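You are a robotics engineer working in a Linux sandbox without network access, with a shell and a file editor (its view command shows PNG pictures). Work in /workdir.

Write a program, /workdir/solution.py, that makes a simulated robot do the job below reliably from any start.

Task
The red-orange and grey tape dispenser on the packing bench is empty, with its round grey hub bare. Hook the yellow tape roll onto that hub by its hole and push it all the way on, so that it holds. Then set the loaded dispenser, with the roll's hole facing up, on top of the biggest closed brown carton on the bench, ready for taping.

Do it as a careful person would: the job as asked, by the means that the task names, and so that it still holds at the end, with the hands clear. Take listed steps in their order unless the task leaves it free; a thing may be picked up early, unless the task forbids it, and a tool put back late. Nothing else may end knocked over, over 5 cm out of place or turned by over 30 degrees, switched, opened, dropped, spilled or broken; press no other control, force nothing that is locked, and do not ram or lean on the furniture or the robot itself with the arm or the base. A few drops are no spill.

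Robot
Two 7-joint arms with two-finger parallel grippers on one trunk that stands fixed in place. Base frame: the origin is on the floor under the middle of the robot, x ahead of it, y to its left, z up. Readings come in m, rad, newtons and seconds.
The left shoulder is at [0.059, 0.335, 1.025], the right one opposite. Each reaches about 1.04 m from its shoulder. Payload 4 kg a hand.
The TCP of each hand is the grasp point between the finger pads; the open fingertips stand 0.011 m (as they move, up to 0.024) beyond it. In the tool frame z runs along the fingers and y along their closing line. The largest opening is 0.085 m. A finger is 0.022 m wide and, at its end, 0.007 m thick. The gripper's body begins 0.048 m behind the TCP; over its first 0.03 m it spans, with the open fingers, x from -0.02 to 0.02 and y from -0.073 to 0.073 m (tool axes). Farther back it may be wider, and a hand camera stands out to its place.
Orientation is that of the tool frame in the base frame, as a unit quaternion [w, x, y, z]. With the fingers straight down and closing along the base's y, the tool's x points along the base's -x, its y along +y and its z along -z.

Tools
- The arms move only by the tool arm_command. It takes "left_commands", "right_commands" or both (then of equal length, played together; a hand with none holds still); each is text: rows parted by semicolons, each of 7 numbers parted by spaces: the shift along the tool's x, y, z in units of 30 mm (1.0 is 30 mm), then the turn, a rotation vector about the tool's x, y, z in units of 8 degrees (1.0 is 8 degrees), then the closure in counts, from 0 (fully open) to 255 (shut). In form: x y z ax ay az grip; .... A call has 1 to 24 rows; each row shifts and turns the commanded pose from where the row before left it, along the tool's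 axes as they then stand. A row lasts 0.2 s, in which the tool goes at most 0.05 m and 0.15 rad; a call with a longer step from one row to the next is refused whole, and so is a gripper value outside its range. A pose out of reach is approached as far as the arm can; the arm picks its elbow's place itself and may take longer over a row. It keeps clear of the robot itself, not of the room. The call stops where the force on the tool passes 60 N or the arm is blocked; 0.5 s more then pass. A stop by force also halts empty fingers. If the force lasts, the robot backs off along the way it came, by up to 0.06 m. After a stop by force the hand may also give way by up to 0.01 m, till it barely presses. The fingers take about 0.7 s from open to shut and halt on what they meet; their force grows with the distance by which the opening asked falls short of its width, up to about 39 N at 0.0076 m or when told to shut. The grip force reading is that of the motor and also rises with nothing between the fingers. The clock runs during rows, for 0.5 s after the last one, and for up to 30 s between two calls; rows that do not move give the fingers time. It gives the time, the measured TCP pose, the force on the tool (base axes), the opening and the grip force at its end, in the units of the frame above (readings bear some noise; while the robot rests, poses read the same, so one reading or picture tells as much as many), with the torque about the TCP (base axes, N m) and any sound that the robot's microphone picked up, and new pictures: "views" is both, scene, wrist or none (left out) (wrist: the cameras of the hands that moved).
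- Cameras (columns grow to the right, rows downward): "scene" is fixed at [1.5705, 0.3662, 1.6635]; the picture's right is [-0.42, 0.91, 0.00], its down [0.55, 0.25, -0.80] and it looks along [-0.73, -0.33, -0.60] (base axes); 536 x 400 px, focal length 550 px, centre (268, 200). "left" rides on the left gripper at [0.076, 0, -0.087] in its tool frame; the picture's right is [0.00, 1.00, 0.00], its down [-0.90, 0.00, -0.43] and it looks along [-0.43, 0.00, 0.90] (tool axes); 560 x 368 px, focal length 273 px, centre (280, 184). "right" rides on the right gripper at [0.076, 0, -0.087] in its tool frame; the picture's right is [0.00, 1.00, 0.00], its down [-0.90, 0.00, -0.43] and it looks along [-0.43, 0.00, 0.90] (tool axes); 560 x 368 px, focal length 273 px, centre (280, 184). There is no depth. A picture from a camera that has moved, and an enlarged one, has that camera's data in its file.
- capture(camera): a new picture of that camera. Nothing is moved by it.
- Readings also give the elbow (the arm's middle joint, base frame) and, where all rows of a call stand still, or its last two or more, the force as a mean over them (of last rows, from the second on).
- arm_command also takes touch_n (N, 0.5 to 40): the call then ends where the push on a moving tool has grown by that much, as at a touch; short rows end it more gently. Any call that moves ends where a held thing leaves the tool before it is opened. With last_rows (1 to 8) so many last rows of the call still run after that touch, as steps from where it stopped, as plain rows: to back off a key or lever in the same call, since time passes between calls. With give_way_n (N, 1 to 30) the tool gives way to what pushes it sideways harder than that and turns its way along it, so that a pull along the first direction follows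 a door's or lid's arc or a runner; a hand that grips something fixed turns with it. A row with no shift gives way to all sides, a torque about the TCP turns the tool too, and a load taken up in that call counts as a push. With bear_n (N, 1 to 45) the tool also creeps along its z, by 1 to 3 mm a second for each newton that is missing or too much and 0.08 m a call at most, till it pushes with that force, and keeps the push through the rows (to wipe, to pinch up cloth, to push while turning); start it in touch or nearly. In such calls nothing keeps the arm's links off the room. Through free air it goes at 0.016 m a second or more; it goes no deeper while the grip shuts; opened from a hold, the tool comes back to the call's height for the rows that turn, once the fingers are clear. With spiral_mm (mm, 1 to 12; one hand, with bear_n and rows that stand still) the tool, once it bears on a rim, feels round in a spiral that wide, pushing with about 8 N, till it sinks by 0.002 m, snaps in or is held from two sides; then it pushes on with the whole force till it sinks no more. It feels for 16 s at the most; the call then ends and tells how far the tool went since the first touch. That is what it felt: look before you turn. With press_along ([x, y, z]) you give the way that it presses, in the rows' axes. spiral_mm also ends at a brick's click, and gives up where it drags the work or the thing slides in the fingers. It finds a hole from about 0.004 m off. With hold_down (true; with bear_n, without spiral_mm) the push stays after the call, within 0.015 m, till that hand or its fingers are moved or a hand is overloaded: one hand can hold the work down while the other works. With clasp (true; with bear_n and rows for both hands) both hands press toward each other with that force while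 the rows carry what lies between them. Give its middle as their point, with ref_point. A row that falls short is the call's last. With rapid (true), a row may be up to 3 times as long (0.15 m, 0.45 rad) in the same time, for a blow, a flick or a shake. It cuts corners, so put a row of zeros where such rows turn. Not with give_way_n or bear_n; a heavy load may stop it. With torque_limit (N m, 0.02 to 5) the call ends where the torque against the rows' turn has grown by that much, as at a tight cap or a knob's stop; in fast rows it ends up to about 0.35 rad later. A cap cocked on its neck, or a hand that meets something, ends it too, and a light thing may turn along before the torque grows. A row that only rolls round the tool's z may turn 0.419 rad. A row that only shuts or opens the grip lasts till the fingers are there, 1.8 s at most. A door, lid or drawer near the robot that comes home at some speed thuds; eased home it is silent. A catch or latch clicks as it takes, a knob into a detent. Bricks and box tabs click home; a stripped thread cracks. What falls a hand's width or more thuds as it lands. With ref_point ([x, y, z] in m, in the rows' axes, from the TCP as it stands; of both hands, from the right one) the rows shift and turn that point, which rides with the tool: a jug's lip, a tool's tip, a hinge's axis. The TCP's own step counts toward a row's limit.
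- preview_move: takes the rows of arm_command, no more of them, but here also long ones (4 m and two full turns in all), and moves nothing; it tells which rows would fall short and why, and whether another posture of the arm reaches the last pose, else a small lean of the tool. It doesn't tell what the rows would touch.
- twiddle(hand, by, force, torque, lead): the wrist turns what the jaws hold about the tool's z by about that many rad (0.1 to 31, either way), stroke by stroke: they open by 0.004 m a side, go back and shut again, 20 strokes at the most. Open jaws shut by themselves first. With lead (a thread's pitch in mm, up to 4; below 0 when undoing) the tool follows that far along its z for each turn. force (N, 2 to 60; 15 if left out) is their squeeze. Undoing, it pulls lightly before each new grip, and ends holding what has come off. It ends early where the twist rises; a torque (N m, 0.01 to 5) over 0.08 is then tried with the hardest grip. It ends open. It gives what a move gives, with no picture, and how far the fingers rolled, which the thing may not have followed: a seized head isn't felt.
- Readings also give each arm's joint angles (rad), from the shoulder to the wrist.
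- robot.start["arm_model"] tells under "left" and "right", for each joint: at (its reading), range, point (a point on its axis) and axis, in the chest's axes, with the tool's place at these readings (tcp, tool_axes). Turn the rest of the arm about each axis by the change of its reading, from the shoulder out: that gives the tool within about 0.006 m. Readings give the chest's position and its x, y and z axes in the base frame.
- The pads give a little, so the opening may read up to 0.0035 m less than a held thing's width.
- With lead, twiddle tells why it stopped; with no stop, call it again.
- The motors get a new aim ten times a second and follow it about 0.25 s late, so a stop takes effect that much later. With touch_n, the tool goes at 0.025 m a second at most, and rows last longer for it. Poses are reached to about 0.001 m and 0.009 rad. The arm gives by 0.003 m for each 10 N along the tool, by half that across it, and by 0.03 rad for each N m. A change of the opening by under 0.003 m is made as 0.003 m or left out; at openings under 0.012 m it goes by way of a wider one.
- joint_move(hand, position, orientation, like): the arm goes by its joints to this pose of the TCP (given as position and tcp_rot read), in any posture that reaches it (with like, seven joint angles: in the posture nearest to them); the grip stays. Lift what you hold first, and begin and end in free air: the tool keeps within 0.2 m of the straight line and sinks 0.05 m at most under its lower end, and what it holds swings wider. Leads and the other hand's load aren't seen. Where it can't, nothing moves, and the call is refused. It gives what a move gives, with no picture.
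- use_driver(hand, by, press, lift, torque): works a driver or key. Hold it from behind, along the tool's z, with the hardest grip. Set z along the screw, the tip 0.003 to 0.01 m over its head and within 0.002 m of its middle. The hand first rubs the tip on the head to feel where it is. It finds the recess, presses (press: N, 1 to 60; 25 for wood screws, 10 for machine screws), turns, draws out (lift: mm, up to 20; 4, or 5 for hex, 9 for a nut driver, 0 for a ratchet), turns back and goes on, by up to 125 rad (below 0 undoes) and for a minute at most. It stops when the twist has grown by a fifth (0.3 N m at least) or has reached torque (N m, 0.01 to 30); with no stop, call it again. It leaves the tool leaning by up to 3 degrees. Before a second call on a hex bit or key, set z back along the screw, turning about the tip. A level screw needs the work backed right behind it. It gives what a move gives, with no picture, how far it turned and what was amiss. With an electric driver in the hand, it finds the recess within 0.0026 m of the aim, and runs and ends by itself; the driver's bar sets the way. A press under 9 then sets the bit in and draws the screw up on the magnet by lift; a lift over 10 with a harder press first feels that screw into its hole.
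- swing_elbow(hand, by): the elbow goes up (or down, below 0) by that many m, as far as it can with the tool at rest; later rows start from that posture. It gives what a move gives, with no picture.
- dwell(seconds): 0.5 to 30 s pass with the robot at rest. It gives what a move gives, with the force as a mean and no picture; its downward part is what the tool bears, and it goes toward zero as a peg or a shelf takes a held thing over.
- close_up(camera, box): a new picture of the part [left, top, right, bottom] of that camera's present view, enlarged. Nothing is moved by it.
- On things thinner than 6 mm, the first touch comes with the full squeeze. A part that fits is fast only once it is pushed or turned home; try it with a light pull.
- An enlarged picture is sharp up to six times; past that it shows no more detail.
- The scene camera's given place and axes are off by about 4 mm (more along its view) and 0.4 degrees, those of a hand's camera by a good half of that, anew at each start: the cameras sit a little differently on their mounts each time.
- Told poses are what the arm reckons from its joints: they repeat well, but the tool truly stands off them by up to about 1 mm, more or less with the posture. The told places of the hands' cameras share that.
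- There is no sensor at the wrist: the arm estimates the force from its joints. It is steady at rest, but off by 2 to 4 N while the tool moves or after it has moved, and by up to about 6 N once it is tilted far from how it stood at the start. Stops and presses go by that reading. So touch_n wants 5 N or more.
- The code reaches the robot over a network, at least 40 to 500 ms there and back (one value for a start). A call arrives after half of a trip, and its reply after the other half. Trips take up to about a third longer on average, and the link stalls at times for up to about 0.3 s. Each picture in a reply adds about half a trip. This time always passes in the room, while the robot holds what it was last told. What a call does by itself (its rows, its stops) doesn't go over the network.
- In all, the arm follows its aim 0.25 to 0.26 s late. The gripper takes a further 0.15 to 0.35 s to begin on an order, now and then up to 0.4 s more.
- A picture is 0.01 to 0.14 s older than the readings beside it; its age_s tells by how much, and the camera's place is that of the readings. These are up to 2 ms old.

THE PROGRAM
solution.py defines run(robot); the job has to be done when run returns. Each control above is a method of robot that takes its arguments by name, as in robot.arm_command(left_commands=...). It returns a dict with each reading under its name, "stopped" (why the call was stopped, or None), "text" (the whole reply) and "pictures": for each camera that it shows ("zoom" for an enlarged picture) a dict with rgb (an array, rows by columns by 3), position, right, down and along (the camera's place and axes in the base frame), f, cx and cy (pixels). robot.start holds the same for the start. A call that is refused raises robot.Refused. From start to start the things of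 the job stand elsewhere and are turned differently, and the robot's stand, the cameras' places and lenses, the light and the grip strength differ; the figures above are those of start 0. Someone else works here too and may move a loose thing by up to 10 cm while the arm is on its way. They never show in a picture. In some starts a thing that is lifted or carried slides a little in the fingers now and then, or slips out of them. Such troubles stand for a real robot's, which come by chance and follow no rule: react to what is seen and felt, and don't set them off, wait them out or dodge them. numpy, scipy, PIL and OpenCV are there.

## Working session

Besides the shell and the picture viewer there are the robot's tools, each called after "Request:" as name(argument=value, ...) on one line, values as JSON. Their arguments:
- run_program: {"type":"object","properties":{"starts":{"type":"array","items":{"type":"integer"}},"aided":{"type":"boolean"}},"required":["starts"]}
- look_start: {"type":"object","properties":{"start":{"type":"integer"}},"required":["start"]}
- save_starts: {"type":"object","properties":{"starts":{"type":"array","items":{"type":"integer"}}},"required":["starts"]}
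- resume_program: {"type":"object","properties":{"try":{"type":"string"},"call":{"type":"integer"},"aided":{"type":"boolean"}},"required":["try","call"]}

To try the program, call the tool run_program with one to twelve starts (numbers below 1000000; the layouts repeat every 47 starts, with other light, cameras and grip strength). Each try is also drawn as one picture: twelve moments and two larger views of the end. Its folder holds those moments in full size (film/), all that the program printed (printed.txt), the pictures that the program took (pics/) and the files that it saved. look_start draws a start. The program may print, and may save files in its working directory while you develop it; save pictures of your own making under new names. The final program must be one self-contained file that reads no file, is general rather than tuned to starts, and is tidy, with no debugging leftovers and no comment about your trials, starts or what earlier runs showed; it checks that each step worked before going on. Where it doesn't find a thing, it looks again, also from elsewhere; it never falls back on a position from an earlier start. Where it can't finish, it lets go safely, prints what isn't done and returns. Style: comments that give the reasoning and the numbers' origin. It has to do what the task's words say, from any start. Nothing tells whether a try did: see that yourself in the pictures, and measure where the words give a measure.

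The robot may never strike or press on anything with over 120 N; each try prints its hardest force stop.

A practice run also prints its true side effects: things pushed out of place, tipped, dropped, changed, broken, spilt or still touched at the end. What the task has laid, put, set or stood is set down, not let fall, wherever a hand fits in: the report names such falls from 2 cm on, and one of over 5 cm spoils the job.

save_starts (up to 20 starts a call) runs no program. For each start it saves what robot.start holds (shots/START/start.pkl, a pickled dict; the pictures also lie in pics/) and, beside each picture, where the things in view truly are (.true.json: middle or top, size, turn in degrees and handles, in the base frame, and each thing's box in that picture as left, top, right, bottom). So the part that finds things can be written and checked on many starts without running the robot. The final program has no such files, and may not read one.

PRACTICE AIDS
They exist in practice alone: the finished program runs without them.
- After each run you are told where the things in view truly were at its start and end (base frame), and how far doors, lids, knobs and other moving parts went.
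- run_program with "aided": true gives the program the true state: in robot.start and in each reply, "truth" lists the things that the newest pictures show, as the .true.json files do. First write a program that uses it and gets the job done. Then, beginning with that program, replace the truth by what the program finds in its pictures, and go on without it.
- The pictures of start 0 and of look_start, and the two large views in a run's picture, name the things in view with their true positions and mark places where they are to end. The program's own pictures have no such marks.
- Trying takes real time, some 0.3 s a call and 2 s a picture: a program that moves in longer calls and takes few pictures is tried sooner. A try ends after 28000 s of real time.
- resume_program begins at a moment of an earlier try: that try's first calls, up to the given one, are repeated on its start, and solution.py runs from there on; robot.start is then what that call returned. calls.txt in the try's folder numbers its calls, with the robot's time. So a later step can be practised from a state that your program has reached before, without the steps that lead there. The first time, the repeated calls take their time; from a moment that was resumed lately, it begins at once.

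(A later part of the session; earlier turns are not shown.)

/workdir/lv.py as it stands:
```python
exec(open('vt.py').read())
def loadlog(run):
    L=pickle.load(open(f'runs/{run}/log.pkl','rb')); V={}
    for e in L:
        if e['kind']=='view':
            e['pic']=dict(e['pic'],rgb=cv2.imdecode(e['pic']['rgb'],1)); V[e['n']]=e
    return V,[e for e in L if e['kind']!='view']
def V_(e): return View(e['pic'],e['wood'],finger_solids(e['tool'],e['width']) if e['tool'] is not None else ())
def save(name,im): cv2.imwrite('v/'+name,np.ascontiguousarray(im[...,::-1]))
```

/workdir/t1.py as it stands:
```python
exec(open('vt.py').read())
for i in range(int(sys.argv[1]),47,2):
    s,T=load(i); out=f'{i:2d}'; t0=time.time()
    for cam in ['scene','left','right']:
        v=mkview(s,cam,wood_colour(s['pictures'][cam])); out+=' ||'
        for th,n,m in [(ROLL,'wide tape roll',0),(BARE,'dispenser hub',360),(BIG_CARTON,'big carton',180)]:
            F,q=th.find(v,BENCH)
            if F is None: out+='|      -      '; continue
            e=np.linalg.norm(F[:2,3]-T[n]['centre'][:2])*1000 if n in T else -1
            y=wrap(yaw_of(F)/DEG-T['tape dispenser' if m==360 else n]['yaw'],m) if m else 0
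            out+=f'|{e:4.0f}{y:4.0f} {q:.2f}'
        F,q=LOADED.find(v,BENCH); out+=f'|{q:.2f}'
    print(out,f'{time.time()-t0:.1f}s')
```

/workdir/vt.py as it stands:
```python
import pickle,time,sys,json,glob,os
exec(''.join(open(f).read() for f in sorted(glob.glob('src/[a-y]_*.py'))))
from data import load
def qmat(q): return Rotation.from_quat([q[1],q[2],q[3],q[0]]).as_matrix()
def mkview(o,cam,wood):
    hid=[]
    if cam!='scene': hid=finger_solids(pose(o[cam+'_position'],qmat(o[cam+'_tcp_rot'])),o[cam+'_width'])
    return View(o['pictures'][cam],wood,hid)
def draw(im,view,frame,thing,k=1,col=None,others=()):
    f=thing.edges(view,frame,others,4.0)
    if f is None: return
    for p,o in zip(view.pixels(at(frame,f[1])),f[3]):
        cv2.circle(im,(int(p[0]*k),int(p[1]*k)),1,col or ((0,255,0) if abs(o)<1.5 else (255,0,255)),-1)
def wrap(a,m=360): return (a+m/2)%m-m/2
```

```bash
cd /workdir && python3 t5.py | grep beside | sed 's/roll q.*beside//' ; (python3 t1.py 0 > v/t1a.txt & python3 t1.py 1 > v/t1b.txt; wait); cat v/t1a.txt v/t1b.txt | sort -n | cut -c1-150
```

```text
start1 15  q0.92 [-0.3 -2.5 -4.4] rel [-0.7 -0.7  0. ] hubonly q1.00 rel [-0.6 -0.7 -0. ]
start13 15  q0.88 [ 1.9 -0.9  1.6] rel [ 1.1 -1.6  1. ] hubonly q0.99 rel [ 1.1 -1.5  1.1]
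start13 24  q0.85 [ 2.3 -1.5  1.1] rel [ 0.9 -1.4  0.5] hubonly q0.98 rel [ 1.  -1.2  0.7]
start13 31  q0.85 [ 1.5 -0.6  1.1] rel [ 0.  -0.6  0.8] hubonly q0.95 rel [ 0.1 -0.4  1. ]
start13 38  q0.89 [ 1.6 -0.8  0.9] rel [ 0.4 -0.9  0.2] hubonly q0.99 rel [ 0.5 -0.8  0.2]
start19 15  q0.99 [ 1.8 -1.5 -0.2] rel [-0.2 -1.1  0.5] hubonly q0.99 rel [-0.2 -1.1  0.5]
start26 15  q0.00 [61.6 -7.2 -6.7] rel [62.6 -8.3 -8.2] hubonly q0.21 rel [62.5 -8.3 -8.1]
start26 18  q0.90 [-1.5 -1.8 -1.8] rel [-0.9 -2.4 -2.9] hubonly q0.94 rel [ 0.1 -0.6  0.5]
start28 53  q0.90 [ 1.1 -3.7  2.5] rel [-0.2  0.8 -1. ] hubonly q1.00 rel [-0.3  0.1  0.3]
start9 14  q0.74 [-2.3 -1.7 -0.6] rel [-1.7 -2.5 -0.5] hubonly q0.78 rel [-0.9 -1.6  1.4]
 0 |||  10   0 0.78|  10   0 0.89|  12  -0 0.72|0.00 |||   3   0 0.86|      -      |      -      |0.00 |||   7   0 0.64|   3  -0 0.49|  13  -6 0.36|0.
 1 |||   6   0 0.65|   5   1 0.85|   6  -0 0.84|0.00 |||   1   0 0.83|      -      |  79 -75 0.05|0.00 |||      -      | 380 130 0.00|   2  -0 0.71|0.
 2 |||  -1   0 0.64|  10  -2 0.71|  11   0 0.95|0.00 |||  -1   0 0.90|   3  -0 0.80|      -      |0.00 |||      -      |   4  -1 0.74|   2   0 0.39|0.
 3 |||  -1   0 0.73|   7   0 0.66|   9  -0 0.58|0.00 |||  -1   0 0.93|   4  -0 0.93|  54 -90 0.26|0.00 |||  -1   0 0.59|  13  -1 0.72|   7   0 0.65|0.
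 4 |||  -1   0 0.66|  10  -0 0.94|  15   0 0.72|0.00 |||  -1   0 0.94|   8 -73 0.21|  56  -1 0.18|0.00 |||      -      |      -      |   2  -1 0.74|0.
 5 |||  14   0 0.82|  16   0 0.83|  21   0 0.71|0.00 |||   3   0 0.81|   5  24 0.63|      -      |0.00 |||  11   0 0.65|  13   1 0.61|  38  86 0.20|0.
 6 |||  -1   0 0.78|   8   1 0.72|  12   1 0.65|0.00 |||  -1   0 0.88|   3  -0 0.55|      -      |0.00 |||  -1   0 0.71|   1  -3 0.55|   2   0 0.54|0.
 7 |||  -1   0 0.66|   8  -3 0.93|   4  -0 0.74|0.00 |||  -1   0 0.81|   2  -2 0.72|      -      |0.00 |||  -1   0 0.81|   2   0 0.44|   2  -1 0.46|0.
 8 |||   6   0 0.87|  69  23 0.22|   5   0 0.88|0.00 |||   4   0 0.75|   4  -0 0.94|      -      |0.00 |||   1   0 0.79|   2  -0 0.81|  77 -89 0.15|0.
 9 |||  -1   0 0.92|  14  -0 0.62|   9  -1 0.85|0.02 |||  -1   0 0.84|   5  -1 0.90|      -      |0.00 |||      -      |   5  -1 0.88|   4  -0 0.42|0.
10 |||  14   0 0.68|  13  -0 0.63|  14  -0 0.78|0.00 |||   2   0 0.64|  28  18 0.21|  40   3 0.13|0.00 |||      -      |   5  -1 0.89|   4   0 0.92|0.
11 |||  -1   0 0.71|   5   0 0.97|   4  -0 0.82|0.00 |||  -1   0 0.79|   7  -2 0.61|      -      |0.00 |||  -1   0 0.75|   4   1 0.39|   5   0 0.69|0.
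12 |||   9   0 0.63|   8  -1 0.70|   4  -1 0.84|0.00 |||   2   0 0.54|   2 -11 0.57|      -      |0.00 |||      -      |   4  -0 0.89|   6  12 0.15|0.
13 |||  13   0 0.60|  14  -2 0.55|  19  -0 0.73|0.09 |||   3   0 0.89|  13   1 0.00|      -      |0.08 |||   8   0 0.78| 577 161 0.00|   8  -0 0.59|0.
14 |||  12   0 0.88|   6   8 0.56|   6   0 0.87|0.00 |||   4   0 0.91|      -      |      -      |0.00 |||      -      |   1   1 0.47|  22  77 0.20|0.
15 |||   5   0 0.71|   7   0 0.94|   6  -0 0.73|0.00 |||   3   0 0.89|   4  -1 0.38|      -      |0.00 |||      -      | 136-180 0.00|      -      |0.
16 |||  -1   0 0.68|   3  -1 0.98|   2  -1 0.83|0.00 |||  -1   0 0.79|   8  -2 0.47|  39  89 0.16|0.00 |||  -1   0 0.60|      -      |   0  -0 0.75|0.
17 |||  -1   0 0.67|   5  -0 0.97|   4   0 0.72|0.00 |||  -1   0 0.88|   2   0 0.89|      -      |0.00 |||  -1   0 0.87|   2  -1 0.23|   2   0 0.57|0.
18 |||   7   0 0.76|   6  -0 0.88|   6   0 0.95|0.00 |||   3   0 0.94|      -      |      -      |0.00 |||   8   0 0.45|   6  -1 0.57|   5  -0 0.44|0.
19 |||   4   0 0.67|   4  -0 0.82|   6   0 0.94|0.00 |||   0   0 0.85|   5  -5 0.17|   3  -0 0.40|0.00 |||   4   0 0.76|      -      |   3   0 0.49|0.
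20 |||   6   0 0.87|   3   2 0.68|   5  -0 0.70|0.00 |||   4   0 0.89|   4  -0 0.81|      -      |0.00 |||   3   0 0.59|   3  -1 0.57|   1  -0 0.45|0.
21 |||  -1   0 0.68|  21  -1 0.94|  23  -0 0.89|0.00 |||  -1   0 0.85|   3   1 0.87|      -      |0.00 |||  -1   0 0.82|   4  -1 0.59|  47 -55 0.01|0.
22 |||   4   0 0.68|   4  -0 0.77|   5   0 0.77|0.00 |||   2   0 0.93|  61 -40 0.00|      -      |0.00 |||      -      |      -      |   4   0 0.61|0.
23 |||  -1   0 0.73|   7   1 0.69|   6   1 0.85|0.14 |||  -1   0 0.93|   2  -0 0.77|      -      |0.00 |||  -1   0 0.84|      -      |   2   0 0.45|0.
24 |||   5   0 0.73|   6  -3 0.64|   6  -1 0.86|0.00 |||   4   0 0.45|   1   0 0.80|  16 -39 0.11|0.00 |||      -      |   6  -1 0.62|   5  -1 0.90|0.
25 |||  -1   0 0.61|   6   1 0.66|   6  -0 0.62|0.00 |||  -1   0 0.87|   2  -0 0.99|  53 -34 0.14|0.00 |||      -      |      -      |   1   0 0.61|0.
26 |||  -1   0 0.86|   6  -3 0.66|   7  -1 0.72|0.22 |||  -1   0 0.89|   1   0 0.95|      -      |0.15 |||  -1   0 0.44|      -      |      -      |0.
27 |||  -1   0 0.97|   8  -0 0.84|   7   0 0.80|0.00 |||  -1   0 0.74|   7  -0 0.68|      -      |0.00 |||      -      |   1  -1 0.46|   4   0 0.33|0.
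28 |||  -1   0 0.87|  10   1 0.62|   8  -0 0.80|0.00 |||  -1   0 0.94|  53  84 0.27|      -      |0.00 |||  -1   0 0.56|      -      |  23  14 0.30|0.
29 |||  -1   0 0.77|   4   0 0.85|   5  -0 0.83|0.00 |||  -1   0 0.83|   2 -10 0.48|      -      |0.00 |||  -1   0 0.65|      -      |  50 -90 0.33|0.
30 |||   4   0 0.65|   5  -1 0.67|   8   1 0.90|0.00 |||   6   0 0.66|      -      |  18   1 0.19|0.00 |||      -      |   9  -1 0.46|   5   0 0.67|0.
31 |||   4   0 0.64|   4  -1 0.75|   5  -0 0.80|0.00 |||   4   0 0.82|      -      |  44 -34 0.09|0.00 |||      -      |   4  -1 0.69|   5  -1 0.58|0.
32 |||  -1   0 0.62|   2  -3 0.66|   3  -0 0.79|0.00 |||  -1   0 0.92|  19 -50 0.17|      -      |0.00 |||  -1   0 0.79|   1   0 0.61|   3  -0 0.47|0.
33 |||   8   0 0.75|   5   0 0.84|   3  -0 0.81|0.00 |||   3   0 0.93|  34  46 0.17|      -      |0.00 |||   3   0 0.48|      -      |   2   0 0.49|0.
34 |||  -1   0 0.91|   3  -0 0.72|   3  -1 0.73|0.00 |||  -1   0 0.85|   5  -5 0.42|      -      |0.00 |||  -1   0 0.42|      -      |      -      |0.
35 |||   8   0 0.73|   6   0 0.67|   8   0 0.92|0.00 |||   2   0 0.86|   3  -0 0.92|      -      |0.00 |||   4   0 0.86|   2   0 0.86|   4   0 0.71|0.
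36 |||  10   0 0.74|  14  -1 0.93|  15   0 0.89|0.00 |||   4   0 0.90|  48  56 0.22|      -      |0.00 |||      -      |   5  -2 0.45|   3  -0 0.65|0.
37 |||  -1   0 0.77|   7  -0 0.85|   8  -0 0.95|0.00 |||  -1   0 0.72|      -      |      -      |0.00 |||      -      |   4  -3 0.34|      -      |0.
38 |||  13   0 0.87|  11   1 0.68|   8  -0 0.85|0.00 |||   2   0 0.91|      -      |      -      |0.00 |||      -      |      -      |      -      |0.
39 |||   7   0 0.74|   7   0 0.93|   7   0 0.96|0.00 |||   5   0 0.83|   5   1 0.44|      -      |0.00 |||   1   0 0.67|      -      |   3   1 0.66|0.
40 |||  -1   0 0.76|   4   0 0.84|   6  -1 0.88|0.00 |||  -1   0 0.74|   1   0 0.69|  71 -49 0.21|0.00 |||      -      |   7  -0 0.80|   6  -1 0.73|0.
41 |||   6   0 0.74|   7  -0 0.69|   9  -1 0.84|0.00 |||   4   0 0.63|   7  -0 0.42|      -      |0.00 |||   9   0 0.55|      -      |   2  -0 0.43|0.
42 |||   4   0 0.70|   5  -1 0.67|   6   0 1.00|0.00 |||   6   0 0.96|   5   2 0.40|      -      |0.00 |||   5   0 0.65|      -      |  69 -73 0.06|0.
43 |||  -1   0 0.86|   5  -0 0.81|   5  -1 0.67|0.00 |||  -1   0 0.81|   5   0 0.42|  23 -49 0.06|0.00 |||  -1   0 0.72|   5  -0 0.89|   3  -1 0.94|0.
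44 |||  -1   0 0.66|   1  -1 0.82|   3   0 0.78|0.00 |||  -1   0 0.87|  62  32 0.16|      -      |0.00 |||  -1   0 0.60|      -      |      -      |0.
45 |||  -1   0 0.84|   5   0 0.83|   9  -0 0.85|0.00 |||  -1   0 0.81|   3  -1 0.92|      -      |0.00 |||  -1   0 0.55|      -      |  44  34 0.13|0.
46 |||   9   0 0.66|   8  -1 0.61|   8   0 0.77|0.00 |||   4   0 0.84|      -      |      -      |0.00 |||   5   0 0.66|   5  -0 0.04|   1  -0 0.55|0.
```

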